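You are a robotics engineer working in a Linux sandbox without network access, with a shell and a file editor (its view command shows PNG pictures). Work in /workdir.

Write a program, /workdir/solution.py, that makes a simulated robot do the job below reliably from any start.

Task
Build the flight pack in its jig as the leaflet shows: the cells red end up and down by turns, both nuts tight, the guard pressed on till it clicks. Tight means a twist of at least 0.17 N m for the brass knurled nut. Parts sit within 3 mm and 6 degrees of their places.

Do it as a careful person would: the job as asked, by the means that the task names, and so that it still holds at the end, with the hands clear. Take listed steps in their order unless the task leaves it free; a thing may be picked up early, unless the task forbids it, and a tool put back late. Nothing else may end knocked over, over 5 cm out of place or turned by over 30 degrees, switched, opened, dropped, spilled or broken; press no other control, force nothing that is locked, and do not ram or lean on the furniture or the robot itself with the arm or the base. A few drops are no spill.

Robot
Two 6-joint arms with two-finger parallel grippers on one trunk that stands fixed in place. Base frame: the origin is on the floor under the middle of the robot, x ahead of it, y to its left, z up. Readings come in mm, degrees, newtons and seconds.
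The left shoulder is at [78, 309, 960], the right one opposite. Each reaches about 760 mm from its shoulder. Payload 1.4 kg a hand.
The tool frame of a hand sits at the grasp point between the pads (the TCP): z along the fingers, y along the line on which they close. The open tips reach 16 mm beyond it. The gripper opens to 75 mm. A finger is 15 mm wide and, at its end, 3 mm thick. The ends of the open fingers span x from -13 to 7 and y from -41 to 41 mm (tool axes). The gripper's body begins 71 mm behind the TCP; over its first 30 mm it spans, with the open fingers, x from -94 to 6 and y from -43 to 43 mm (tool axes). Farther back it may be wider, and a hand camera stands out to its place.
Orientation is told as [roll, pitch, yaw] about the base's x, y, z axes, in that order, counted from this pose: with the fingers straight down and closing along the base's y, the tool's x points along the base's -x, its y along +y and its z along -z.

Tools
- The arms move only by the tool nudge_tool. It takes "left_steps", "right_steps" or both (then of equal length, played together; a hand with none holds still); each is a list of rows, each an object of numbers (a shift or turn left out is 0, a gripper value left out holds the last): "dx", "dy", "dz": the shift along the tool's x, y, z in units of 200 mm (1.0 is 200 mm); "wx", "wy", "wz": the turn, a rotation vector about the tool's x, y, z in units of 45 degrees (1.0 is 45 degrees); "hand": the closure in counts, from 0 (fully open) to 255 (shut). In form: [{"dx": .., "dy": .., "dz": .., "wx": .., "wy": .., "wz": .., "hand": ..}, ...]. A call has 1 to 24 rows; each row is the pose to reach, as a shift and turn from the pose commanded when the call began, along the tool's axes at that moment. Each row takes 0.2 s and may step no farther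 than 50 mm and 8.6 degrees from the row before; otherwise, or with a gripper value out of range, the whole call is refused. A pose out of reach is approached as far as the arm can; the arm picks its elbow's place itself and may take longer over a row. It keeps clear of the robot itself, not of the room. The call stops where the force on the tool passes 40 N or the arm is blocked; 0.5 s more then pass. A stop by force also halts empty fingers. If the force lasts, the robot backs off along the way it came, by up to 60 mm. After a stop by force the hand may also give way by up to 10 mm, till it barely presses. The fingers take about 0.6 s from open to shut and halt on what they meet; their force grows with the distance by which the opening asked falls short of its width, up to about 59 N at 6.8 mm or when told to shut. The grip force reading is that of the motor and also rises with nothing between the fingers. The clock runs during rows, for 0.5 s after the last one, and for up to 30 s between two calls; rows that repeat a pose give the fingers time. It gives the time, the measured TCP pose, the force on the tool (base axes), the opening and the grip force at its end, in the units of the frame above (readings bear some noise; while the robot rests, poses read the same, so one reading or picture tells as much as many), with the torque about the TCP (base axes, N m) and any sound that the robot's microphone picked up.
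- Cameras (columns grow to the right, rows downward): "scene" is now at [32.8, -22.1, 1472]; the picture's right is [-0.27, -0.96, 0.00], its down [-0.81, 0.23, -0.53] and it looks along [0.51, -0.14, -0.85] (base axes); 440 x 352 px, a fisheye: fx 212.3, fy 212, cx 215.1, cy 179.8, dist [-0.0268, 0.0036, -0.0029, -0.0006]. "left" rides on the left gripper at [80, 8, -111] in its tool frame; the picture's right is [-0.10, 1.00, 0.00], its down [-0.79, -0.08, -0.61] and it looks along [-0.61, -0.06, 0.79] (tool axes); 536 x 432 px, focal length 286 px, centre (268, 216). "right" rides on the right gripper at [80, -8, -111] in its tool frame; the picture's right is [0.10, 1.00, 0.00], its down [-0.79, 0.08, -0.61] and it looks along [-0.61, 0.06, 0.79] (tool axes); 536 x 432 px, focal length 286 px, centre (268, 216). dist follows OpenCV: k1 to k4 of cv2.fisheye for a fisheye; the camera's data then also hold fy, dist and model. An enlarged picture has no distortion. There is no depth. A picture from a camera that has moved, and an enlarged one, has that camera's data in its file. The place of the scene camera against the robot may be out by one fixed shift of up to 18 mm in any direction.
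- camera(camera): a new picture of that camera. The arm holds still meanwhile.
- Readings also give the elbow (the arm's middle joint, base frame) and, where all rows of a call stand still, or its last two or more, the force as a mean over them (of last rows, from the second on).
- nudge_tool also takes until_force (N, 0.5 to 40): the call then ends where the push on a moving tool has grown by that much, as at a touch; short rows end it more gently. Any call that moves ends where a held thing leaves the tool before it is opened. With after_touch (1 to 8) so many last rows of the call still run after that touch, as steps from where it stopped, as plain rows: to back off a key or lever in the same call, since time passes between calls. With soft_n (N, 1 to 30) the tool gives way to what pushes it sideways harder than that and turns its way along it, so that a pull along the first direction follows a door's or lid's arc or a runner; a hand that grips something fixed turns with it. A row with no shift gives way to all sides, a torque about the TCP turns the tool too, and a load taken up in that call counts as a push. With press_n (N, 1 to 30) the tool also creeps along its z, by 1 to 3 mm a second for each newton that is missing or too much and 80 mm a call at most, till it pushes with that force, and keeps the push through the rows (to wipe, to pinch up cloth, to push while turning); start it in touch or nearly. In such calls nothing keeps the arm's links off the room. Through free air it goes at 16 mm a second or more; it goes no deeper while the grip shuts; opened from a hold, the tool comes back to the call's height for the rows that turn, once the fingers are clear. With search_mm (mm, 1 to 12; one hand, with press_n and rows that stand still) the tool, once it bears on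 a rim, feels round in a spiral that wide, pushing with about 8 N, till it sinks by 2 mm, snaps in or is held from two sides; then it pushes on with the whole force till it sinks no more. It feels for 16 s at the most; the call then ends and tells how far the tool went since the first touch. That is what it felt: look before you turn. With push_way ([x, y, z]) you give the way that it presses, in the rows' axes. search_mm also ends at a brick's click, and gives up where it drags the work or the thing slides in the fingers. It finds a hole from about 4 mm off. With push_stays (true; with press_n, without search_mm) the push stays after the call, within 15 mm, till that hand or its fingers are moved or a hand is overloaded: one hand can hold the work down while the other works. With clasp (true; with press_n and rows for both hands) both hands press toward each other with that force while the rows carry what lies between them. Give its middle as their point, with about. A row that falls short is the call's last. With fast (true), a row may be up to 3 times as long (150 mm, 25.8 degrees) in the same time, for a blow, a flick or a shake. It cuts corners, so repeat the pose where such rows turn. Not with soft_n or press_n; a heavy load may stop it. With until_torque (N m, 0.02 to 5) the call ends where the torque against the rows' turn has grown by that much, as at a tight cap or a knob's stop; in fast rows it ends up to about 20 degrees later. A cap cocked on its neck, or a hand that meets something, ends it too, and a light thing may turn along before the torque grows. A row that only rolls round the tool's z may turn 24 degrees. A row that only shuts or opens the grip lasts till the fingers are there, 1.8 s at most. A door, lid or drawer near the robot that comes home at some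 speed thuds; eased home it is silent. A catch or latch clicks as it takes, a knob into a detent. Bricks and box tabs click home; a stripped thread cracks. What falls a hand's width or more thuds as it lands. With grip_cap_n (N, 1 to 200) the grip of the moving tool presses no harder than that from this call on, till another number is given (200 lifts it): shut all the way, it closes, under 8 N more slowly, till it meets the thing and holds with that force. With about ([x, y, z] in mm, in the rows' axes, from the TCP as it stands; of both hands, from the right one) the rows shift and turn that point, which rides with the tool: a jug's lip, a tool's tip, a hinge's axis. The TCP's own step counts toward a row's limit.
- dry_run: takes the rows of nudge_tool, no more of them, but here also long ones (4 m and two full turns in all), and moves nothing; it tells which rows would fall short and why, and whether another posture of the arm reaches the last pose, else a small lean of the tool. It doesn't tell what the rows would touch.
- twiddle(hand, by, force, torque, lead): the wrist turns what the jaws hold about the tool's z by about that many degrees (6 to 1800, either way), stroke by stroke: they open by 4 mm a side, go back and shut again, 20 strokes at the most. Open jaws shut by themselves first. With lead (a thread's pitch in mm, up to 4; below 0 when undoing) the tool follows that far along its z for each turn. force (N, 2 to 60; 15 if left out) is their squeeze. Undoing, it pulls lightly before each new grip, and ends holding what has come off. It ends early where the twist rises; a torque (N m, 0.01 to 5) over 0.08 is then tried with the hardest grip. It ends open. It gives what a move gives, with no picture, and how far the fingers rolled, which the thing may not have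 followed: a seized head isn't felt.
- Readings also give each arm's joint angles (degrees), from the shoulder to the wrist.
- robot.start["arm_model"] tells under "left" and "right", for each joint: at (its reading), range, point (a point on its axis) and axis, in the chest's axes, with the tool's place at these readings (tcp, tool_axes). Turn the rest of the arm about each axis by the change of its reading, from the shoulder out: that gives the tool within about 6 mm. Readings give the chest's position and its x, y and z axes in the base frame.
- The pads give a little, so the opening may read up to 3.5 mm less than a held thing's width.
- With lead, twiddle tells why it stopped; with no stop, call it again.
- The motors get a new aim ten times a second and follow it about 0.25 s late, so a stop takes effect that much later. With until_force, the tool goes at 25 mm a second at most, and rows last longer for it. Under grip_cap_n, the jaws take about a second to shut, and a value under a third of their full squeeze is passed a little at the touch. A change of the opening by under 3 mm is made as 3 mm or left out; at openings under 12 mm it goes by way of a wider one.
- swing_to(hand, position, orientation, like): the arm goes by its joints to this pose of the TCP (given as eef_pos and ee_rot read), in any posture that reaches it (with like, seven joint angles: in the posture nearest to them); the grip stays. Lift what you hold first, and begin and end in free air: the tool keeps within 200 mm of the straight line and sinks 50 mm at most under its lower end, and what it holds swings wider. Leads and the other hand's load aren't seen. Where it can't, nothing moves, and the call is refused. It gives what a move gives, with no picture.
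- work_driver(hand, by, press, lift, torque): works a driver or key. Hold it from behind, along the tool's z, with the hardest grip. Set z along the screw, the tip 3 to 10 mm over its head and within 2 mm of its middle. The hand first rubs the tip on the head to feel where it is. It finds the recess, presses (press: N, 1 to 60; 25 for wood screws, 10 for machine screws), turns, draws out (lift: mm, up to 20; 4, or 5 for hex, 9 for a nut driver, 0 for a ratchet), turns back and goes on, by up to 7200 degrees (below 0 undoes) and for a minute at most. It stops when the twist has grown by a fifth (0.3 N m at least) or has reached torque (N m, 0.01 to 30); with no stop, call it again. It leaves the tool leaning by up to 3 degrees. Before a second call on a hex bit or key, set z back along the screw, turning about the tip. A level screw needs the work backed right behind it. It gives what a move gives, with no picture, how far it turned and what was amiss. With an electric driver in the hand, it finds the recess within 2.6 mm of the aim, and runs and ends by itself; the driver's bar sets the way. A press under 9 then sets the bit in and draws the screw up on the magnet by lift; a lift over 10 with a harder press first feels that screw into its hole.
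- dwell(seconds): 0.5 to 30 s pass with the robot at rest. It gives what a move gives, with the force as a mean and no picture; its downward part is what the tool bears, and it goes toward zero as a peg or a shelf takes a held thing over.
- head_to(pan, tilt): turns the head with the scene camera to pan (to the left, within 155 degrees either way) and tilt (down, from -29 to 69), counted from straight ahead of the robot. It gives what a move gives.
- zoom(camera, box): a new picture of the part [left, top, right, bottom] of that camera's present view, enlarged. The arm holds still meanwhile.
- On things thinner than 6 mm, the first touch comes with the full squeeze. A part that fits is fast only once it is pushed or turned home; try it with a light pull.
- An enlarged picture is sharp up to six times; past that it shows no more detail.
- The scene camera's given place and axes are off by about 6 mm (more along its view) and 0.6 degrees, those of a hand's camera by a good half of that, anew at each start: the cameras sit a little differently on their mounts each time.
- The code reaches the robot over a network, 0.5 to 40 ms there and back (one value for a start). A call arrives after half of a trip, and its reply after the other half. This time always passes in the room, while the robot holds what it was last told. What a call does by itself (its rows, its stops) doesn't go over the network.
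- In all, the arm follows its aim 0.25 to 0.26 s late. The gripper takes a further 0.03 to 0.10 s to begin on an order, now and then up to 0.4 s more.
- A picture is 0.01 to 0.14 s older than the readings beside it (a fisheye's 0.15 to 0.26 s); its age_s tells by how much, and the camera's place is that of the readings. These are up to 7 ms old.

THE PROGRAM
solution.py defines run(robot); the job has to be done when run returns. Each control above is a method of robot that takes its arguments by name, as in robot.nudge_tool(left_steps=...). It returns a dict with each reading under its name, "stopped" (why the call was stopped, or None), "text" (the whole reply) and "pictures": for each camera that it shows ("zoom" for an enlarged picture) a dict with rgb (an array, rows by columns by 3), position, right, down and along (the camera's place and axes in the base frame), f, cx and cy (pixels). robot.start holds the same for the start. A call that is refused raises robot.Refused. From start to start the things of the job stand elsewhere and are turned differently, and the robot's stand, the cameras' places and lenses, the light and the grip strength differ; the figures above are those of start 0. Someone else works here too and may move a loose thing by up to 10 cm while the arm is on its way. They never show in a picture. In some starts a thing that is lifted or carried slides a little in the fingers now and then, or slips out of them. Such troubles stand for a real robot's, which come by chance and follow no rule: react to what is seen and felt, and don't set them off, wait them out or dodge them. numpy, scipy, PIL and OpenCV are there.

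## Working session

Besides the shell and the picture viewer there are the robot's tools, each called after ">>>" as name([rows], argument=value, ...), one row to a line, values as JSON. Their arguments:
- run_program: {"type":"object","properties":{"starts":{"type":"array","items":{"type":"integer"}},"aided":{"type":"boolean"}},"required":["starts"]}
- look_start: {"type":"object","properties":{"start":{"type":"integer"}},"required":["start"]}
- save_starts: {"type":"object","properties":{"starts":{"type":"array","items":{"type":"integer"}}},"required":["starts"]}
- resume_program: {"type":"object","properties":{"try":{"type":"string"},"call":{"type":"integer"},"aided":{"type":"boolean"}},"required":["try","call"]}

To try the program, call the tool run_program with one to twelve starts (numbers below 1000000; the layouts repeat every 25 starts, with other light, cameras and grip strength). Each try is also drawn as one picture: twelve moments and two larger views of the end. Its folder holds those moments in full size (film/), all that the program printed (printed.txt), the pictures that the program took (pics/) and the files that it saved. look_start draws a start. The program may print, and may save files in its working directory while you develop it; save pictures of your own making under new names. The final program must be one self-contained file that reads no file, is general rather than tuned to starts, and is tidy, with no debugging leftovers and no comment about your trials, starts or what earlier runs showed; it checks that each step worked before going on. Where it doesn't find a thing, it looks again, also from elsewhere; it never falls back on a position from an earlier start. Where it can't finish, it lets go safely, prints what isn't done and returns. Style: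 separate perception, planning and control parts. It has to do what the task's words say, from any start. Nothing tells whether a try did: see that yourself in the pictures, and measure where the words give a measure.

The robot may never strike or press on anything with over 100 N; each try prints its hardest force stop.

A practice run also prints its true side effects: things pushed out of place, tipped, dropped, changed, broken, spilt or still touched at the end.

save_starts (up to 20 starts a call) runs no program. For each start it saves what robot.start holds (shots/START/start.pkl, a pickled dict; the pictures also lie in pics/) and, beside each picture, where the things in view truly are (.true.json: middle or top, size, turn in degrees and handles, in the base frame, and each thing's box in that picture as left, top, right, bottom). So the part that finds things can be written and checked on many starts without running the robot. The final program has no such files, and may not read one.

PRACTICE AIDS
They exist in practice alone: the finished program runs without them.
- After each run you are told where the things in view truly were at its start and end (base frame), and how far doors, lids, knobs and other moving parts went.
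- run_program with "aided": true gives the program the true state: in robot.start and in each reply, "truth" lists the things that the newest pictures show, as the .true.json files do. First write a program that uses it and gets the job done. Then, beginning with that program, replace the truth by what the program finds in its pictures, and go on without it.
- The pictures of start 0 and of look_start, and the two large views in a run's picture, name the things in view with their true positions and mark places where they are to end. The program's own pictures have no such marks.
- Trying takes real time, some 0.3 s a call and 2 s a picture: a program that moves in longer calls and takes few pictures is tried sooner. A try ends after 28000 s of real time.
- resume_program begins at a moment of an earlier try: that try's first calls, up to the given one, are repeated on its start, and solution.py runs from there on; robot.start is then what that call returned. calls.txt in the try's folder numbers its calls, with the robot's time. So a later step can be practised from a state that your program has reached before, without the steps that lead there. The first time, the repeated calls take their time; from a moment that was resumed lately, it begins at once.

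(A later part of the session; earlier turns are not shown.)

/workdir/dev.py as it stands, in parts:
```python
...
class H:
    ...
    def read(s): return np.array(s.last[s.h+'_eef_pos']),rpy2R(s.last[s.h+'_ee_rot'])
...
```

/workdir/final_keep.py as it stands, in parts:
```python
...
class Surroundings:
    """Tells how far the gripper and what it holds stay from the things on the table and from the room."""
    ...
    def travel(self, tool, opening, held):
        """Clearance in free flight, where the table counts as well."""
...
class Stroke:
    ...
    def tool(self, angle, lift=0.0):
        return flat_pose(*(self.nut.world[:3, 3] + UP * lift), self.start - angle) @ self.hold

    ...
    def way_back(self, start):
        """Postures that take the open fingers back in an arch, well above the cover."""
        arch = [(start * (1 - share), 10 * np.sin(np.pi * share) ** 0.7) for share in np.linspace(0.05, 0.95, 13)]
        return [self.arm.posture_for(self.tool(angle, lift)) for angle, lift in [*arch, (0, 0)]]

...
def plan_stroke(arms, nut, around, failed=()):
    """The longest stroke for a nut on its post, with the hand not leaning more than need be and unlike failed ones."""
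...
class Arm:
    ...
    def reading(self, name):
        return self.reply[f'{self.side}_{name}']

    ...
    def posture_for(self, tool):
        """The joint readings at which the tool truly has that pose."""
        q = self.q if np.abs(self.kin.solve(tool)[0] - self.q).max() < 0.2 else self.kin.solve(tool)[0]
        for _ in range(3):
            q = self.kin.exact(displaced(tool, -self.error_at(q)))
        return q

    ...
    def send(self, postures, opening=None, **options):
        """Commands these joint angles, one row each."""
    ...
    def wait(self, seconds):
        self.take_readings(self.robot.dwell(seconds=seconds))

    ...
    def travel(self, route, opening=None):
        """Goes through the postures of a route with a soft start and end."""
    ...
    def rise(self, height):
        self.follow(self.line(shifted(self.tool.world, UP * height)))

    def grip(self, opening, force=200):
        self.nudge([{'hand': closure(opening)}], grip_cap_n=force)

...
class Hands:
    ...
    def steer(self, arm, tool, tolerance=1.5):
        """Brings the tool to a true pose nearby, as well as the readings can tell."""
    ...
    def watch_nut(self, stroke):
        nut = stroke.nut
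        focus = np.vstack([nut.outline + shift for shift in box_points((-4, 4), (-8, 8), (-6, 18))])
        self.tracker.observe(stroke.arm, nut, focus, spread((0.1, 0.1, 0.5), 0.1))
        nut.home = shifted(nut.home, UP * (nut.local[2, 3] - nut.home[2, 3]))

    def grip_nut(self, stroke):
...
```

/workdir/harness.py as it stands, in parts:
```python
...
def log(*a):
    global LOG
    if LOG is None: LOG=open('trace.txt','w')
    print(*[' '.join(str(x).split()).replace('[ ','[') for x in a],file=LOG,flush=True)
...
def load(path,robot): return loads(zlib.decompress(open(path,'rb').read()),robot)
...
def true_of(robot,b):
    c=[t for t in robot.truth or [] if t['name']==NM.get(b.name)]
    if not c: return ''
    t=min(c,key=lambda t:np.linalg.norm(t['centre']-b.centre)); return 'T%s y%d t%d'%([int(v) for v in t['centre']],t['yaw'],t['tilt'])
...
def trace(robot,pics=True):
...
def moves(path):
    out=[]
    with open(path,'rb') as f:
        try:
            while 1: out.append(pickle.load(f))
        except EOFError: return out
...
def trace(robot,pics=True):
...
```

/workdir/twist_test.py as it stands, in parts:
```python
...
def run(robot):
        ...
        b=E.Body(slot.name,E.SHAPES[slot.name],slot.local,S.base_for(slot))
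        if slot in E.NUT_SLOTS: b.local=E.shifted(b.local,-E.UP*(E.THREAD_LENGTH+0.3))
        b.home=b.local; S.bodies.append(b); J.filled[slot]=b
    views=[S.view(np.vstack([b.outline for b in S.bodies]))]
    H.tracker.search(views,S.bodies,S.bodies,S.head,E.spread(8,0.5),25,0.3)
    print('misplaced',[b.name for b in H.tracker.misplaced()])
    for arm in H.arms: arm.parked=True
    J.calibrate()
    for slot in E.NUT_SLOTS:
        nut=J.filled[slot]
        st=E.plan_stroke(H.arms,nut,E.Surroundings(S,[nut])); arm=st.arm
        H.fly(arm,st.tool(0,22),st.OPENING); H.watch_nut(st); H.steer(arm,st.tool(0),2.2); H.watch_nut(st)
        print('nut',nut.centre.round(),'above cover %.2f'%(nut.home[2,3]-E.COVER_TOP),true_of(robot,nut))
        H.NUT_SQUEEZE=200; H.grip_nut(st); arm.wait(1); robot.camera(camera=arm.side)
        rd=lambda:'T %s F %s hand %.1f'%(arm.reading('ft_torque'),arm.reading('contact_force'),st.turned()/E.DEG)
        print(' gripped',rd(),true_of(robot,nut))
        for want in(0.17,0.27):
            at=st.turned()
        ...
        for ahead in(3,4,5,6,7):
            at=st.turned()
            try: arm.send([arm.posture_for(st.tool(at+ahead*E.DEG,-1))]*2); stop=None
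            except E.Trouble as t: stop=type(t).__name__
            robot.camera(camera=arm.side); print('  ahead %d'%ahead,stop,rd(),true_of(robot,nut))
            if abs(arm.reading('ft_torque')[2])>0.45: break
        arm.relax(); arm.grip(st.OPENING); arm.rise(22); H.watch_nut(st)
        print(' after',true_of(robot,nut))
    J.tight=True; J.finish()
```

```bash
cd /workdir; python3 - <<'E'
import pickle,glob,re,numpy as np
for d in sorted(glob.glob('/workdir/runs/045_*')):
    f=open(d+'/moves.pkl','rb'); M={}
    while True:
        try: n,name,k,r,note=pickle.load(f)
        except EOFError: break
        if 'until_torque' in k:
            s='left' if 'left_steps' in k else 'right'
            M[n]=r[s+'_ft_torque'][2]
    print('==',d[-7:]); row=[]; last=None
    for l in open(d+'/trace.txt'):
        if l.startswith('screw'):
            print('  ',' | '.join(row[-7:])); row=[]
        m=re.match(r'wind \[(\d+)-(\d+) t\d+\] (\d+)/\d+ (\w+) h (\S+) .*T\[\d+, (-?\d+), (\d+)\] y(-?\d+)',l)
        if m:
            a,b=int(m[1]),int(m[2]); T=[v for n,v in M.items() if a<n<=b]
            y=int(m[8]); dy=((last[1]-y)%360 if last and abs(last[0]-int(m[6]))<20 else -1); last=(int(m[6]),y)
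            if dy>340: dy-=360
            row.append('%s%s d%d z%s T%.2f'%('' if row else 'y=%s '%m[6],m[4][:2],dy,m[7][1:],T[-1]))
E
```

```text
== start26
   No d119 z36 T0.05 | No d108 z36 T0.02 | No d119 z36 T0.07 | No d107 z36 T0.03 | No d120 z35 T0.06 | No d118 z35 T0.05 | No d119 z35 T0.05
   No d169 z35 T0.00 | No d168 z34 T0.05 | No d177 z34 T0.03 | No d171 z34 T0.06 | No d169 z33 T0.05 | St d73 z33 T0.04 | St d10 z33 T-0.03
   No d120 z34 T0.07 | No d104 z34 T0.09 | No d119 z34 T0.08 | No d106 z34 T0.13 | No d117 z33 T0.25 | St d13 z33 T0.06 | St d0 z33 T0.03
   y=-146 St d-1 z33 T0.06 | St d0 z33 T-0.04
== start27
   No d136 z36 T0.05 | No d134 z36 T0.07 | No d136 z36 T0.02 | No d135 z36 T0.06 | No d135 z35 T0.03 | No d134 z35 T0.06 | No d136 z35 T0.03
   No d138 z34 T0.08 | No d133 z34 T0.04 | No d135 z34 T0.06 | No d135 z33 T0.07 | No d101 z33 T0.06 | St d16 z33 T-0.05 | St d6 z33 T-0.13
   No d135 z34 T0.02 | No d129 z34 T0.06 | No d130 z33 T0.15 | No d100 z33 T0.22 | Sl d41 z33 T0.00 | St d10 z33 T-0.17 | St d10 z33 T-0.06
   y=-39 St d-1 z33 T-0.04 | St d0 z33 T-0.01
== start29
   No d169 z37 T0.04 | No d169 z37 T0.03 | No d167 z36 T0.03 | No d170 z36 T0.05 | No d169 z36 T0.06 | No d169 z35 T0.06 | No d167 z35 T0.03
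   No d151 z35 T0.06 | No d146 z34 T0.06 | No d149 z34 T0.00 | No d149 z34 T0.05 | No d144 z33 T0.15 | St d27 z33 T-0.02 | St d9 z33 T-0.13
   y=217 No d-1 z34 T0.04 | No d169 z34 T0.05 | No d168 z34 T0.11 | No d166 z33 T0.22 | St d32 z33 T-0.14 | St d2 z33 T-0.08
   y=66 St d-1 z33 T-0.13 | St d0 z33 T-0.09
== start31
   No d134 z37 T0.05 | No d136 z36 T0.02 | No d135 z36 T0.04 | No d135 z36 T0.04 | No d133 z35 T0.06 | No d136 z35 T0.05 | No d136 z35 T0.04
   No d134 z34 T0.02 | No d134 z34 T0.06 | No d136 z34 T0.04 | No d134 z33 T0.04 | St d71 z33 T-0.07 | St d10 z33 T-0.09 | St d2 z33 T-0.04
   y=75 No d-1 z35 T0.08 | No d136 z34 T0.05 | No d134 z34 T0.08 | No d134 z34 T0.13 | No d136 z33 T0.15 | St d110 z33 T-0.21 | St d8 z33 T-0.31
   y=-75 St d-1 z33 T-0.02 | St d0 z33 T0.02
== start35
   No d128 z36 T0.07 | No d122 z36 T0.08 | No d134 z36 T0.04 | No d132 z36 T0.02 | No d130 z35 T0.04 | No d129 z35 T0.05 | No d129 z35 T0.04
   No d121 z34 T0.07 | No d132 z34 T0.00 | No d128 z34 T0.05 | No d126 z34 T0.05 | No d120 z33 T0.00 | St d94 z33 T0.03 | St d6 z33 T-0.12
   y=110 No d-1 z34 T0.06 | No d129 z34 T0.10 | No d123 z34 T0.13 | No d130 z34 T0.12 | No d129 z33 T0.20 | Sl d68 z33 T-0.02 | St d8 z33 T-0.21
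   y=-40 St d-1 z33 T-0.08 | St d0 z33 T-0.07
== start39
   No d111 z36 T0.06 | No d114 z36 T0.05 | No d111 z36 T0.05 | No d114 z35 T0.10 | No d110 z35 T0.06 | No d115 z35 T0.03 | No d111 z35 T0.06
   No d135 z35 T0.06 | No d135 z34 T0.07 | No d135 z34 T0.06 | No d136 z34 T0.06 | No d135 z33 T0.08 | St d61 z33 T0.04 | St d5 z33 T-0.05
   No d115 z34 T0.11 | No d111 z34 T0.11 | No d114 z33 T0.14 | St d106 z33 T-0.08 | St d12 z33 T-0.13 | Sl d1 z33 T0.06 | St d4 z33 T-0.10
   y=-110 St d-1 z33 T-0.04 | St d-1 z33 T-0.14
== start44
   No d145 z38 T0.06 | No d147 z37 T0.04 | No d139 z37 T0.05 | No d143 z37 T0.07 | No d144 z36 T0.08 | No d145 z36 T0.07 | No d145 z36 T0.04
   y=75 No d149 z35 T0.06 | No d154 z35 T0.02
   No d135 z34 T0.04 | No d135 z34 T0.05 | No d136 z34 T0.01 | No d135 z34 T0.04 | No d134 z33 T0.06 | St d63 z33 T-0.04 | St d7 z33 T-0.14
   y=76 No d-1 z35 T0.09 | No d160 z34 T0.06 | No d157 z34 T0.09 | No d159 z34 T0.10 | St d89 z33 T-0.02 | St d0 z33 T0.13
   St d0 z33 T-0.07 | St d0 z33 T-0.01 | St d0 z33 T-0.02 | St d0 z33 T-0.03 | St d0 z33 T-0.02 | St d0 z33 T-0.13 | St d0 z33 T-0.15
   y=75 St d-1 z33 T-0.06 | St d0 z33 T-0.12
== start68
   No d132 z36 T0.04 | No d128 z36 T0.05 | No d126 z36 T0.05 | No d122 z35 T0.08 | No d122 z35 T0.03 | No d132 z35 T0.03 | No d133 z35 T0.06
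   No d135 z35 T0.04 | No d134 z34 T0.05 | No d136 z34 T0.06 | No d134 z34 T0.07 | No d136 z33 T0.04 | St d51 z33 T0.01 | St d12 z33 T-0.09
   No d124 z34 T0.07 | No d114 z34 T0.09 | No d128 z33 T0.16 | St d91 z33 T-0.06 | St d7 z33 T-0.19 | St d7 z33 T-0.21 | St d0 z33 T0.00
   y=-110 St d-1 z33 T0.01 | St d0 z33 T-0.03 | St d0 z33 T0.00
   y=40 St d-1 z33 T-0.08 | St d0 z33 T-0.01
```

```bash
cd /workdir; ls runs | tr '\n' ' '; echo; for d in runs/035* runs/036*; do echo == $d; ls $d | grep -v jpg | head -20; cat $d/solution.py | head -70; cut -c1-220 $d/printed.txt | head -90; [ -f $d/trace.txt ] && cut -c1-200 $d/trace.txt | tail -70; done; grep -A12 "knurled" shots/63/pics/000_left.true.json | head -40; grep -n "nut" final.py | head -20
```

```text
002_start1 003_start0 004_start0 005_start0 006_start0 006_start1 006_start2 006_start3 006_start4 006_start5 006_start6 006_start7 006_start8 006_start9 007_start0 008_start1 009_start1 010_start1 011_start3 012_start3 013_start1 014_start1 015_start1 016_start1 017_start3 018_start1 019_start1 020_start1 021_start1 022_start1 023_start1 024_start1 025_start1 026_start1 027_start1 028_start1 029_start1 030_start1 031_start1 032_start1 033_start1 034_start10 034_start11 034_start12 034_start13 034_start14 034_start15 034_start16 034_start17 034_start18 034_start19 035_start1 036_start10 036_start11 036_start13 036_start16 036_start17 036_start19 036_start2 036_start9 037_start0 037_start2 037_start3 037_start4 038_start3 038_start4 039_start3 039_start4 040_start0 040_start3 040_start5 040_start7 041_start10 041_start17 041_start19 041_start6 042_start1 042_start13 042_start14 042_start8 043_start34 043_start36 043_start37 043_start40 044_start33 044_start40 044_start41 044_start43 045_start26 045_start27 045_start29 045_start31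 045_start35 045_start39 045_start44 045_start68 046_start20 046_start21 046_start22 046_start23 046_start24 046_start50 046_start53 046_start55 046_start57 046_start59 046_start61 046_start63 048_start63 049_start63 050_start63 051_start63 
== runs/035_start1
calls.txt
film
film.png
pics
printed.txt
solution.py
import sys; sys.path.insert(0,'/workdir')
from harness import *
D=np.repeat([1,E.DEG],3)
def run(robot):
    robot=Robot(robot,770); trace(robot)
    J,seat1,st1=load('/workdir/runs/026_start1/ck_0770.pkl',robot); H=J.hands
    arm=st1.arm; J.done.append(seat1.part); shell=J.done[0]
    tr=lambda n:[(t['centre'],t['yaw'],t['tilt']) for t in robot.truth if n in t['name']]
    nut=seat1.part; tight=0
    for f in (10,10,10,10,10,10,10,10,15,15,25,25,40,59):
        if tight>=2 and f==10: continue
        H.steer(arm,st1.tool(nut,0),2.2); arm.grip(0,f); out=[]
        if abs(arm.opening-21)>2: print('bad grip',arm.opening); break
        t0=arm.reading('ft_torque')[2]
        try:
            if tight in (3,5):
                arm.follow([arm.posture_for(st1.tool(nut,s,-1.5)) for s in np.linspace(0,1,25)[1:]],until_torque=0.25)
            else:
                for a,b in ((0,.1),(.1,.2),(.2,.3),(.3,.5)) if tight else ((0,.5),(.5,1)):
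                    arm.follow([arm.posture_for(st1.tool(nut,s,-1.5)) for s in np.linspace(a,b,int((b-a)*17)+2)[1:]],rest=False)
                    out.append((arm.reading('ft_torque')[2],arm.reading('grasp_force'),arm.opening,tr('nut')[0][1]))
        except E.Trouble as e: out.append((arm.reading('ft_torque')[2],'stop'))
        at=(E.wrap(st1.start-E.yaw_of(arm.tool.world@E.inverse(st1.hold))-1)+1)/st1.span
        robot.camera(camera='scene')
        print(f,t0,out,'at %.2f'%at,tr('nut')[:2],tr('cover'),tr('shell'),robot.t)
        if tight or (out and (out[-1][0]>0.18 or out[-1][1]=='stop')): tight+=1
        arm.follow([arm.q]*3+[arm.posture_for(st1.tool(nut,*s)) for s in [(at,5),*((x,10) for x in np.linspace(at,0,int(at*17)+2)),(0,6),(0,3),(0,.5)]],36)
    print(robot.truth)
10 0.02 [(0.08, 7.4, 21.1, 37.0), (0.07, 7.2, 21.1, -31.0)] at 1.00 [([526.0, 5.0, 834.0], -31.0, 0)] [([525.0, -71.0, 822.0], -90.0, 0)] [([526.0, -70.0, 793.0], -90.0, 0)] 1042.2
10 0.0 [(0.09, 14.1, 21.1, -97.0), (0.01, 13.4, 21.1, -165.0)] at 0.99 [([526.0, 5.0, 834.0], -165.0, 0)] [([526.0, -70.0, 822.0], -90.0, 0)] [([526.0, -70.0, 792.0], -90.0, 0)] 1063.9
10 0.02 [(0.06, 12.9, 20.9, 128.0), (0.08, 12.5, 20.7, 60.0)] at 1.00 [([526.0, 4.0, 833.0], 60.0, 0)] [([526.0, -71.0, 822.0], -90.0, 0)] [([526.0, -71.0, 792.0], -90.0, 0)] 1086.9
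10 0.02 [(0.05, 12.9, 20.9, -7.0), (0.08, 12.8, 20.9, -74.0)] at 1.00 [([526.0, 4.0, 833.0], -74.0, 0)] [([526.0, -70.0, 824.0], -90.0, 2)] [([526.0, -71.0, 792.0], -90.0, 0)] 1101.3
10 0.03 [(0.07, 13.5, 20.9, -142.0), (0.07, 12.5, 20.7, 150.0)] at 1.00 [([526.0, 5.0, 833.0], 150.0, 0)] [([525.0, -70.0, 828.0], -90.0, 6)] [([526.0, -71.0, 793.0], -90.0, 0)] 1118.1
10 0.04 [(0.13, 12.5, 20.9, 84.0), (0.19, 13.4, 20.9, 17.0)] at 0.99 [([526.0, 5.0, 833.0], 17.0, 0)] [([525.0, -70.0, 830.0], -90.0, 7)] [([526.0, -70.0, 793.0], -90.0, 0)] 1136.8
!! 823 nudge_tool stopped in row 5 (left hand): the held thing left the tool; the commanded pose is now the measured one ['stopped in row 5 (left hand): the held thing left the tool; the commanded pose is now the measure
10 0.09 [(0.15, 10.6, 21.6, 10.0), (0.02, 7.4, 21.4, 11.0), (0.08, 6.3, 20.6, 11.0), (-0.02, 'stop')] at 0.50 [([525.0, 5.0, 833.0], 12.0, 0)] [([524.0, -70.0, 830.0], -90.0, 8)] [([525.0, -70.0, 793.0], -90.0, 0)] 1153.
15 0.01 [(0.26, 15.7, 21.2, 5.0), (0.19, 16.6, 21.9, 3.0), (0.12, 16.1, 21.9, 3.0), (0.16, 14.7, 20.7, -6.0)] at 0.49 [([526.0, 5.0, 833.0], -6.0, 0)] [([525.0, -70.0, 831.0], -90.0, 9)] [([526.0, -70.0, 792.0], -90.0, 0
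15 -0.02 [] at 1.00 [([526.0, 4.0, 832.0], -69.0, 0)] [([525.0, -69.0, 832.0], -91.0, 10)] [([526.0, -71.0, 792.0], -90.0, 0)] 1195.9
25 0.03 [(0.14, 23.6, 21.2, -82.0), (0.16, 23.6, 21.2, -95.0), (0.13, 24.0, 21.2, -108.0), (0.32, 25.7, 21.8, -129.0)] at 0.49 [([527.0, 5.0, 832.0], -129.0, 0)] [([525.0, -68.0, 835.0], -91.0, 12)] [([526.0, -70.0, 793.
!! 858 nudge_tool stopped in row 9 (left hand): the torque grew by the amount asked; the commanded pose is now the measured one ['stopped in row 9 (left hand): the torque grew by the amount asked; the commanded pose is n
25 0.0 [(-0.02, 'stop')] at 0.26 [([526.0, 5.0, 832.0], -154.0, 0)] [([525.0, -69.0, 833.0], -90.0, 10)] [([526.0, -70.0, 793.0], -90.0, 0)] 1226.2
!! 866 nudge_tool stopped in row 4 (left hand): the held thing left the tool; the commanded pose is now the measured one ['stopped in row 4 (left hand): the held thing left the tool; the commanded pose is now the measure
40 0.23 [(0.04, 'stop')] at 0.09 [([526.0, 4.0, 832.0], -154.0, 0)] [([525.0, -69.0, 834.0], -91.0, 12)] [([526.0, -71.0, 792.0], -90.0, 0)] 1239.9
59 -0.01 [(0.31, 52.3, 21.8, -154.0), (-0.02, 52.2, 20.7, -154.0), (0.8, 51.9, 20.7, -155.0), (0.05, 51.5, 20.6, -154.0)] at 0.50 [([525.0, 5.0, 832.0], -154.0, 0)] [([524.0, -69.0, 833.0], -91.0, 10)] [([525.0, -70.0, 7
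[{'name': 'cell shell', 'centre': [525.0, -71.0, 792.0], 'size': [168.0, 27.0, 93.0], 'yaw': -90.0, 'tilt': 0, 'foot_top_z': [746.0, 839.0]}, {'name': 'lithium cell', 'centre': [526.0, -60.0, 782.0], 'size': [18.0, 18.0,
== runs/036_start10
calls.txt
film
film.png
pics
printed.txt
solution.py
survey.pkl
truth.pkl
import sys; sys.path.insert(0,'/workdir')
from harness import *
def run(robot):
    robot=Robot(robot); robot.keep=[]
    J=E.Job(robot)
    for arm in J.hands.arms: arm.travel([arm.park_posture]); arm.parked=True
    J.scene.aim_head(); J.scene.survey()
    pics=[p for r in robot.keep for p in r.get('pictures',{}).values()]
    k=max(i for i,p in enumerate(pics) if p.get('dist') is not None and len(p['dist']))
    pickle.dump(pics[k:],open('survey.pkl','wb')); 
    robot.camera(camera='scene'); pickle.dump(robot.truth,open('truth.pkl','wb'))
    print(len(pics[k:]),len(J.scene.bodies),[(b.name,round(E.tilt_of(b.world)/E.DEG)) for b in J.scene.bodies if b.name in('nut','guard')])
11 16 [('nut', 0), ('nut', 0), ('guard', 0)]
== runs/036_start11
calls.txt
film
film.png
pics
printed.txt
solution.py
survey.pkl
truth.pkl
import sys; sys.path.insert(0,'/workdir')
from harness import *
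def run(robot):
    robot=Robot(robot); robot.keep=[]
    J=E.Job(robot)
    for arm in J.hands.arms: arm.travel([arm.park_posture]); arm.parked=True
    J.scene.aim_head(); J.scene.survey()
    pics=[p for r in robot.keep for p in r.get('pictures',{}).values()]
    k=max(i for i,p in enumerate(pics) if p.get('dist') is not None and len(p['dist']))
    pickle.dump(pics[k:],open('survey.pkl','wb')); 
    robot.camera(camera='scene'); pickle.dump(robot.truth,open('truth.pkl','wb'))
    print(len(pics[k:]),len(J.scene.bodies),[(b.name,round(E.tilt_of(b.world)/E.DEG)) for b in J.scene.bodies if b.name in('nut','guard')])
11 16 [('nut', 180), ('nut', 180), ('guard', 0)]
== runs/036_start13
calls.txt
film
film.png
pics
printed.txt
solution.py
survey.pkl
truth.pkl
import sys; sys.path.insert(0,'/workdir')
from harness import *
def run(robot):
    robot=Robot(robot); robot.keep=[]
    J=E.Job(robot)
    for arm in J.hands.arms: arm.travel([arm.park_posture]); arm.parked=True
    J.scene.aim_head(); J.scene.survey()
    pics=[p for r in robot.keep for p in r.get('pictures',{}).values()]
    k=max(i for i,p in enumerate(pics) if p.get('dist') is not None and len(p['dist']))
    pickle.dump(pics[k:],open('survey.pkl','wb')); 
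    robot.camera(camera='scene'); pickle.dump(robot.truth,open('truth.pkl','wb'))
    print(len(pics[k:]),len(J.scene.bodies),[(b.name,round(E.tilt_of(b.world)/E.DEG)) for b in J.scene.bodies if b.name in('nut','guard')])
11 16 [('nut', 0), ('nut', 180), ('guard', 0)]
== runs/036_start16
calls.txt
film
film.png
pics
printed.txt
solution.py
survey.pkl
truth.pkl
import sys; sys.path.insert(0,'/workdir')
from harness import *
def run(robot):
    robot=Robot(robot); robot.keep=[]
    J=E.Job(robot)
    for arm in J.hands.arms: arm.travel([arm.park_posture]); arm.parked=True
    J.scene.aim_head(); J.scene.survey()
    pics=[p for r in robot.keep for p in r.get('pictures',{}).values()]
    k=max(i for i,p in enumerate(pics) if p.get('dist') is not None and len(p['dist']))
    pickle.dump(pics[k:],open('survey.pkl','wb')); 
    robot.camera(camera='scene'); pickle.dump(robot.truth,open('truth.pkl','wb'))
    print(len(pics[k:]),len(J.scene.bodies),[(b.name,round(E.tilt_of(b.world)/E.DEG)) for b in J.scene.bodies if b.name in('nut','guard')])
11 16 [('nut', 180), ('nut', 0), ('guard', 0)]
== runs/036_start17
calls.txt
film
film.png
pics
printed.txt
solution.py
survey.pkl
truth.pkl
import sys; sys.path.insert(0,'/workdir')
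from harness import *
def run(robot):
    robot=Robot(robot); robot.keep=[]
    J=E.Job(robot)
    for arm in J.hands.arms: arm.travel([arm.park_posture]); arm.parked=True
    J.scene.aim_head(); J.scene.survey()
    pics=[p for r in robot.keep for p in r.get('pictures',{}).values()]
    k=max(i for i,p in enumerate(pics) if p.get('dist') is not None and len(p['dist']))
    pickle.dump(pics[k:],open('survey.pkl','wb')); 
    robot.camera(camera='scene'); pickle.dump(robot.truth,open('truth.pkl','wb'))
    print(len(pics[k:]),len(J.scene.bodies),[(b.name,round(E.tilt_of(b.world)/E.DEG)) for b in J.scene.bodies if b.name in('nut','guard')])
11 16 [('nut', 0), ('nut', 180), ('guard', 0)]
== runs/036_start19
calls.txt
film
film.png
pics
printed.txt
solution.py
survey.pkl
truth.pkl
import sys; sys.path.insert(0,'/workdir')
from harness import *
def run(robot):
    robot=Robot(robot); robot.keep=[]
    J=E.Job(robot)
    for arm in J.hands.arms: arm.travel([arm.park_posture]); arm.parked=True
    J.scene.aim_head(); J.scene.survey()
    pics=[p for r in robot.keep for p in r.get('pictures',{}).values()]
    k=max(i for i,p in enumerate(pics) if p.get('dist') is not None and len(p['dist']))
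    pickle.dump(pics[k:],open('survey.pkl','wb')); 
    robot.camera(camera='scene'); pickle.dump(robot.truth,open('truth.pkl','wb'))
    print(len(pics[k:]),len(J.scene.bodies),[(b.name,round(E.tilt_of(b.world)/E.DEG)) for b in J.scene.bodies if b.name in('nut','guard')])
14 16 [('nut', 0), ('nut', 180), ('guard', 0)]
== runs/036_start2
calls.txt
film
film.png
pics
printed.txt
solution.py
survey.pkl
truth.pkl
import sys; sys.path.insert(0,'/workdir')
from harness import *
def run(robot):
    robot=Robot(robot); robot.keep=[]
    J=E.Job(robot)
    for arm in J.hands.arms: arm.travel([arm.park_posture]); arm.parked=True
    J.scene.aim_head(); J.scene.survey()
    pics=[p for r in robot.keep for p in r.get('pictures',{}).values()]
    k=max(i for i,p in enumerate(pics) if p.get('dist') is not None and len(p['dist']))
    pickle.dump(pics[k:],open('survey.pkl','wb')); 
    robot.camera(camera='scene'); pickle.dump(robot.truth,open('truth.pkl','wb'))
    print(len(pics[k:]),len(J.scene.bodies),[(b.name,round(E.tilt_of(b.world)/E.DEG)) for b in J.scene.bodies if b.name in('nut','guard')])
13 16 [('nut', 0), ('nut', 180), ('guard', 0)]
== runs/036_start9
calls.txt
film
film.png
pics
printed.txt
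solution.py
survey.pkl
truth.pkl
import sys; sys.path.insert(0,'/workdir')
from harness import *
def run(robot):
    robot=Robot(robot); robot.keep=[]
    J=E.Job(robot)
    for arm in J.hands.arms: arm.travel([arm.park_posture]); arm.parked=True
    J.scene.aim_head(); J.scene.survey()
    pics=[p for r in robot.keep for p in r.get('pictures',{}).values()]
    k=max(i for i,p in enumerate(pics) if p.get('dist') is not None and len(p['dist']))
    pickle.dump(pics[k:],open('survey.pkl','wb')); 
    robot.camera(camera='scene'); pickle.dump(robot.truth,open('truth.pkl','wb'))
    print(len(pics[k:]),len(J.scene.bodies),[(b.name,round(E.tilt_of(b.world)/E.DEG)) for b in J.scene.bodies if b.name in('nut','guard')])
13 16 [('nut', 0), ('nut', 0), ('guard', 0)]
400:    nut=Shape([Prism('brass', 4.5, 12.5, r=11.5, rims='b'), Prism('brass', 4.5, 13, r=11, rims='t', sides=False),
408:SYMMETRY = dict(jig=1, rack=2, stand=2, shell=1, cell=0, spacer=2, board=1, cover=1, nut=0, guard=2)
420:             cell=[UPRIGHT, OVER, SIDEWAYS], nut=[UPRIGHT, OVER, SIDEWAYS], guard=[UPRIGHT, OVER, SIDEWAYS, ENDWAYS])
421:STOCK = dict(shell=1, board=1, spacer=1, cover=1, cell=6, nut=2, guard=1)
445:NUT_SLOTS = [Slot('nut', pose((x, 0, COVER_TOP + THREAD_LENGTH)), POST_TOP - COVER_TOP - THREAD_LENGTH, 1.0, 26)
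970:    if body.name in ('nut', 'guard'):
1094:        for rest in RESTS.get(name, [UPRIGHT])[:2 if name in ('nut', 'guard') else 3]:
1286:        if not in_rack and part.name in ('cell', 'cover', 'nut', 'guard'):
1514:    nut=Grasps(([(0, 0, 9.5, 0), (0, 0, 11, 0.2)], {0: 22.6}, ANY_LEAN)),
1516:STOP_RESTS = dict(RESTS, nut=[UPRIGHT, SIDEWAYS], guard=[UPRIGHT, SIDEWAYS, ENDWAYS])
1823:    """The turn that an arm gives a nut on its post with one grip, clockwise from above."""
1829:    def __init__(self, arm, nut, hold, start, span):
1830:        self.arm, self.nut, self.hold, self.start, self.span = arm, nut, hold, start, span
1833:        return flat_pose(*(self.nut.world[:3, 3] + UP * lift), self.start - angle) @ self.hold
1848:def plan_stroke(arms, nut, around, failed=()):
1849:    """The longest stroke for a nut on its post, with the hand not leaning more than need be and unlike failed ones."""
1851:    seat = apply(nut.parent.world, (nut.local[0, 3], 0, COVER_TOP))
1858:            doubt = sum(old.arm is arm and old.nut is nut and np.abs(old.hold - hold)[2, :3].max() < 0.15
1864:                    best, best_worth = Stroke(arm, nut, hold, k * Stroke.STEP, span), worth
1866:        raise Trouble('the nut is out of reach')
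```

```bash
cd /workdir; python3 - <<'E'
s=open('twist_test.py').read()
a=s.index("    for slot in E.NUT_SLOTS:\n        nut="); b=s.index("    J.tight=True")
s=s[:a]+'''    nut=J.filled[E.NUT_SLOTS[0]]
    st=E.plan_stroke(H.arms,nut,E.Surroundings(S,[nut])); arm=st.arm
    H.fly(arm,st.tool(0,22),st.OPENING); H.watch_nut(st); H.steer(arm,st.tool(0),2.2); H.watch_nut(st)
    H.NUT_SQUEEZE=200; hard=0
    for stroke in range(5):
        H.grip_nut(st); arm.wait(1)
        for a in np.arange(6,st.span/E.DEG,6.):
            try: arm.send([arm.posture_for(st.tool(x*E.DEG,-1.5)) for x in(a-3,a,a)])
            except E.Trouble as t: log('stop',t); hard+=1; break
            robot.camera(camera=arm.side); T=arm.reading('ft_torque')
            log('cmd %.1f hand %.1f'%(a,st.turned()/E.DEG),'T %.2f %.2f %.2f'%tuple(T),'w',arm.opening,true_of(robot,nut),robot.n)
            if T[2]>0.68: hard+=1; break
        turned=max(st.turned(),0); H.watch_nut(st); log('h %.2f'%(nut.home[2,3]-E.COVER_TOP))
        arm.grip(st.OPENING); arm.travel(st.way_back(turned))
        if hard>=2: break
    arm.rise(22); H.watch_nut(st); print(' after',true_of(robot,nut))
'''+s[b:]
open('twist_test4.py','w').write(s)
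E
cp twist_test4.py solution.py
```

```text
(no output)
```

>>> resume_program(try="046_start63", call=1384, aided=true)

```text
start 63: the program ran to its end; ended at 2017 s after 138 calls; force stops 0; side effects: none; picture: runs/052_start63/film.png
truly, at the start (base frame, mm): cell shell middle [445.0, -193.0, 786.0], turned -86.0 degrees; lithium cell middle [513.0, 200.0, 776.0], turned -90.0 degrees; lithium cell middle [513.0, 252.0, 776.0], turned -90.0 degrees; lithium cell middle [569.0, 148.0, 776.0], turned -90.0 degrees; lithium cell middle [569.0, 252.0, 776.0], turned -90.0 degrees; lithium cell middle [513.0, 148.0, 776.0], turned -90.0 degrees; lithium cell middle [569.0, 200.0, 776.0], turned -90.0 degrees; orange spacer frame middle [520.0, -272.0, 745.0], turned -87.0 degrees; green contact board middle [625.0, -293.0, 758.0], turned 0.0 degrees; blue pack cover middle [663.0, -318.0, 745.0], turned 56.0 degrees; red connector guard middle [550.0, 305.0, 747.0], turned -94.0 degrees
truly, at the end (base frame, mm): cell shell middle [561.0, -35.0, 792.0], turned -90.0 degrees; lithium cell middle [561.0, -67.0, 782.0], turned -170.0 degrees; lithium cell middle [561.0, -3.0, 782.0], turned -131.0 degrees; lithium cell middle [561.0, -24.0, 782.0], turned -51.0 degrees; lithium cell middle [561.0, -45.0, 782.0], turned 9.0 degrees; lithium cell middle [562.0, 19.0, 782.0], turned -81.0 degrees; lithium cell middle [561.0, -88.0, 782.0], turned -40.0 degrees; orange spacer frame middle [561.0, -34.0, 806.0], turned -90.0 degrees; green contact board middle [561.0, -34.0, 825.0], turned -91.0 degrees; blue pack cover middle [561.0, -35.0, 822.0], turned -91.0 degrees; brass knurled nut middle [562.0, 40.0, 833.0], turned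 162.0 degrees; brass knurled nut middle [561.0, -110.0, 833.0], turned 11.0 degrees; red connector guard middle [561.0, -60.0, 835.0], turned -90.0 degrees
[('shell', [561, -35, 792], -90, 0), ('frame', [561, -35, 806], -90, 0), ('cover', [561, -35, 822], -90, 0)]
offset [ 1.8 -8.9  0.0]
misplaced []
 after T[562, 40, 833] y162 t0
The flight pack is built.
```

```bash
cd /workdir; cut -c1-150 runs/052_start63/trace.txt
```

```text
cmd 6.0 hand 5.4 T -0.05 0.04 0.04 w 20.9 T[562, 40, 834] y-51 t0 1418
cmd 12.0 hand 11.1 T -0.08 0.01 0.10 w 20.2 T[563, 40, 834] y-51 t1 1420
cmd 18.0 hand 16.0 T -0.09 0.06 0.32 w 20.2 T[563, 40, 834] y-54 t1 1422
cmd 24.0 hand 22.0 T -0.11 0.08 0.32 w 20.2 T[563, 40, 834] y-60 t1 1424
cmd 30.0 hand 27.9 T -0.07 0.03 0.33 w 20.2 T[563, 40, 834] y-66 t1 1426
cmd 36.0 hand 33.8 T -0.05 0.05 0.36 w 20.2 T[563, 40, 834] y-72 t1 1428
cmd 42.0 hand 39.8 T -0.05 0.06 0.37 w 20.2 T[563, 40, 834] y-78 t1 1430
cmd 48.0 hand 45.7 T -0.06 0.07 0.37 w 20.2 T[564, 40, 834] y-84 t1 1432
cmd 54.0 hand 51.4 T -0.14 0.06 0.35 w 20.2 T[563, 40, 834] y-89 t1 1434
cmd 60.0 hand 57.4 T -0.18 0.06 0.38 w 20.2 T[563, 40, 834] y-95 t1 1436
cmd 66.0 hand 63.6 T -0.18 0.04 0.39 w 20.2 T[563, 40, 834] y-101 t1 1438
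cmd 72.0 hand 70.0 T -0.17 -0.09 0.41 w 20.2 T[562, 40, 834] y-107 t0 1440
cmd 78.0 hand 76.1 T -0.19 -0.06 0.36 w 20.2 T[561, 40, 834] y-113 t0 1442
cmd 84.0 hand 82.1 T -0.14 -0.06 0.39 w 20.2 T[561, 40, 834] y-119 t0 1444
cmd 90.0 hand 88.0 T -0.21 -0.08 0.39 w 20.2 T[562, 40, 834] y-125 t0 1446
cmd 96.0 hand 94.2 T -0.21 -0.08 0.40 w 20.2 T[562, 40, 834] y-131 t0 1448
cmd 102.0 hand 100.3 T -0.08 -0.03 0.40 w 20.2 T[561, 40, 834] y-137 t0 1450
cmd 108.0 hand 106.1 T -0.13 0.05 0.44 w 20.2 T[561, 40, 834] y-143 t0 1452
cmd 114.0 hand 112.4 T -0.19 -0.04 0.43 w 20.2 T[562, 40, 834] y-149 t0 1454
h -0.03
cmd 6.0 hand 4.5 T -0.12 0.01 0.20 w 21.6 T[562, 40, 834] y-150 t0 1465
cmd 12.0 hand 10.6 T -0.09 0.01 0.06 w 21.4 T[562, 40, 834] y-150 t1 1467
cmd 18.0 hand 17.1 T -0.16 -0.03 -0.08 w 20.7 T[562, 40, 834] y-149 t1 1469
cmd 24.0 hand 21.7 T -0.05 0.01 0.33 w 20.2 T[562, 40, 834] y-150 t0 1471
cmd 30.0 hand 27.8 T 0.06 0.03 0.45 w 20.2 T[562, 40, 834] y-156 t0 1473
cmd 36.0 hand 33.4 T 0.10 0.01 0.42 w 20.2 T[562, 40, 834] y-161 t0 1475
cmd 42.0 hand 39.2 T 0.01 0.04 0.48 w 20.2 T[562, 40, 834] y-167 t0 1477
cmd 48.0 hand 45.2 T 0.03 0.03 0.44 w 20.2 T[562, 40, 834] y-173 t0 1479
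cmd 54.0 hand 51.2 T 0.06 0.03 0.49 w 20.2 T[562, 40, 834] y-179 t1 1481
cmd 60.0 hand 57.2 T -0.01 0.02 0.46 w 20.2 T[562, 40, 834] y176 t1 1483
cmd 66.0 hand 63.7 T 0.04 -0.14 0.49 w 20.2 T[562, 40, 834] y169 t0 1485
cmd 72.0 hand 69.4 T -0.05 -0.11 0.48 w 20.2 T[561, 40, 834] y164 t0 1487
cmd 78.0 hand 74.7 T 0.05 -0.17 0.69 w 20.7 T[561, 40, 834] y162 t0 1489
h -0.26
cmd 6.0 hand 4.2 T -0.04 0.07 0.33 w 21.9 T[562, 40, 833] y162 t0 1498
cmd 12.0 hand 10.5 T -0.06 0.03 0.18 w 21.4 T[562, 40, 834] y162 t1 1500
cmd 18.0 hand 16.7 T -0.12 -0.01 0.06 w 20.9 T[563, 40, 834] y162 t1 1502
cmd 24.0 hand 22.7 T -0.16 0.02 0.08 w 20.5 T[563, 40, 834] y162 t1 1504
cmd 30.0 hand 26.9 T 0.21 0.14 0.58 w 20.2 T[561, 40, 833] y162 t0 1506
cmd 36.0 hand 32.7 T 0.23 0.16 0.69 w 20.9 T[562, 40, 833] y162 t0 1508
h -0.19
```

```bash
cd /workdir; cp final_keep.py solution.py; cp -r src /tmp/src_ctx11
python3 - <<'E'
import pickle,glob,numpy as np
for d in sorted(glob.glob('/workdir/runs/04[0-5]_*')):
    try: f=open(d+'/moves.pkl','rb')
    except: continue
    g={'left':[0],'right':[0]}
    while True:
        try: n,name,k,r,note=pickle.load(f)
        except EOFError: break
        for s in g: g[s].append(r.get(s+'_grasp_force',0))
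    print(d[-11:],[round(np.percentile([x for x in v if x>35] or [0],80)) for v in g.values()],end='; ')
E
echo; grep -n "NUT_SQUEEZE\|def angles\|\.angles(\|def fit_nuts" src/*.py; sed -n '/def grip(self/,/def press/p' src/*.py; cat build.py
```

```text
/040_start0 [59, 59]; /040_start3 [60, 60]; /040_start5 [52, 52]; /040_start7 [56, 56]; 041_start10 [50, 50]; 041_start17 [53, 53]; 041_start19 [60, 60]; /041_start6 [58, 58]; /042_start1 [52, 52]; 042_start13 [54, 54]; 042_start14 [57, 57]; /042_start8 [50, 0]; 043_start34 [59, 59]; 043_start36 [51, 40]; 043_start37 [52, 52]; 043_start40 [0, 0]; 044_start33 [50, 50]; 044_start40 [60, 60]; 044_start41 [58, 58]; 044_start43 [54, 54]; 045_start26 [52, 52]; 045_start27 [56, 56]; 045_start29 [51, 51]; 045_start31 [58, 58]; 045_start35 [50, 50]; 045_start39 [57, 57]; 045_start44 [60, 60]; 045_start68 [54, 54]; 
src/i_plan.py:415:    def angles(self, end):
src/l_hands.py:51:    NUT_SQUEEZE, NUT_TWIST = 30.0, 0.27
src/l_hands.py:281:            stroke.arm.grip(0, self.NUT_SQUEEZE)
src/l_hands.py:294:            arm.follow([arm.posture_for(stroke.tool(angle, -1.5)) for angle in stroke.angles(stroke.span)[1:]],
src/m_job.py:111:    def fit_nuts(self):
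    def grip(self, opening, force=200):
        self.nudge([{'hand': closure(opening)}], grip_cap_n=force)

    def press(self, force):
import glob
parts=[open(f).read().strip('\n') for f in sorted(glob.glob('/workdir/src/*.py'))]
open('/workdir/final.py','w').write('\n\n\n'.join(parts)+'\n')
```

```bash
cd /workdir; sed -n 1,32p final.py; sed -n 424,437p final.py; sed -n 398,420p src/i_plan.py
```

```text
"""Builds the flight pack in its jig.

The file has four parts: geometry (poses, shapes of the parts), perception (finding the parts and
fitting their shapes to the pictures), planning (reach, clearance, grasps) and control (the arms
and the assembly steps). Lengths are in mm, angles in radians unless a name says degrees.
"""
import itertools
import re
from contextlib import suppress
from functools import cache, partial

import cv2
import numpy as np
from scipy.linalg import block_diag
from scipy.optimize import linprog
from scipy.spatial import ConvexHull
from scipy.spatial.transform import Rotation

cv2.setNumThreads(1)

# ======================================================================================
# Geometry
# ======================================================================================

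DEG = np.pi / 180
UP = np.array([0.0, 0.0, 1.0])
FINGERS_DOWN = np.diag([-1.0, 1.0, -1.0])


def unit(v):
    v = np.asarray(v, float)
    return v / np.maximum(np.linalg.norm(v, axis=-1, keepdims=True), 1e-12)
def distinct_yaws(name, rest, step_deg):
    """Turns about the vertical that give a resting shape all its different looks."""
    count = SYMMETRY[name] if rest in (UPRIGHT, OVER) else 1
    return np.arange(0, 360 / count if count else 1, step_deg) * DEG


class Slot:
    """Where a kind of part goes on its base, how far above that it first meets the base, the play that it has
    there, and the height from which it is brought down."""

    def __init__(self, name, local, entry, play, rise):
        self.name, self.local, self.entry, self.play, self.rise = name, local, entry, play, rise


            raise Trouble(f'no way to move the {slot.name}')
        return plan


class Stroke:
    """The turn that an arm gives a nut on its post with one grip, clockwise from above."""

    OPENING = 44.0
    STEP, LONGEST = 5 * DEG, 170 * DEG
    HOLDS = Grasps(([(0, 0, 14, 0)], {0: 23}, range(-55, 56, 5))).holds

    def __init__(self, arm, nut, hold, start, span):
        self.arm, self.nut, self.hold, self.start, self.span = arm, nut, hold, start, span

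    def tool(self, angle, lift=0.0):
        return flat_pose(*(self.nut.world[:3, 3] + UP * lift), self.start - angle) @ self.hold

    def angles(self, end):
        return np.linspace(0, end, int(end / (8 * DEG)) + 2)

    def way_back(self, start):
        """Postures that take the open fingers back in an arch, well above the cover."""
        arch = [(start * (1 - share), 10 * np.sin(np.pi * share) ** 0.7) for share in np.linspace(0.05, 0.95, 13)]
```

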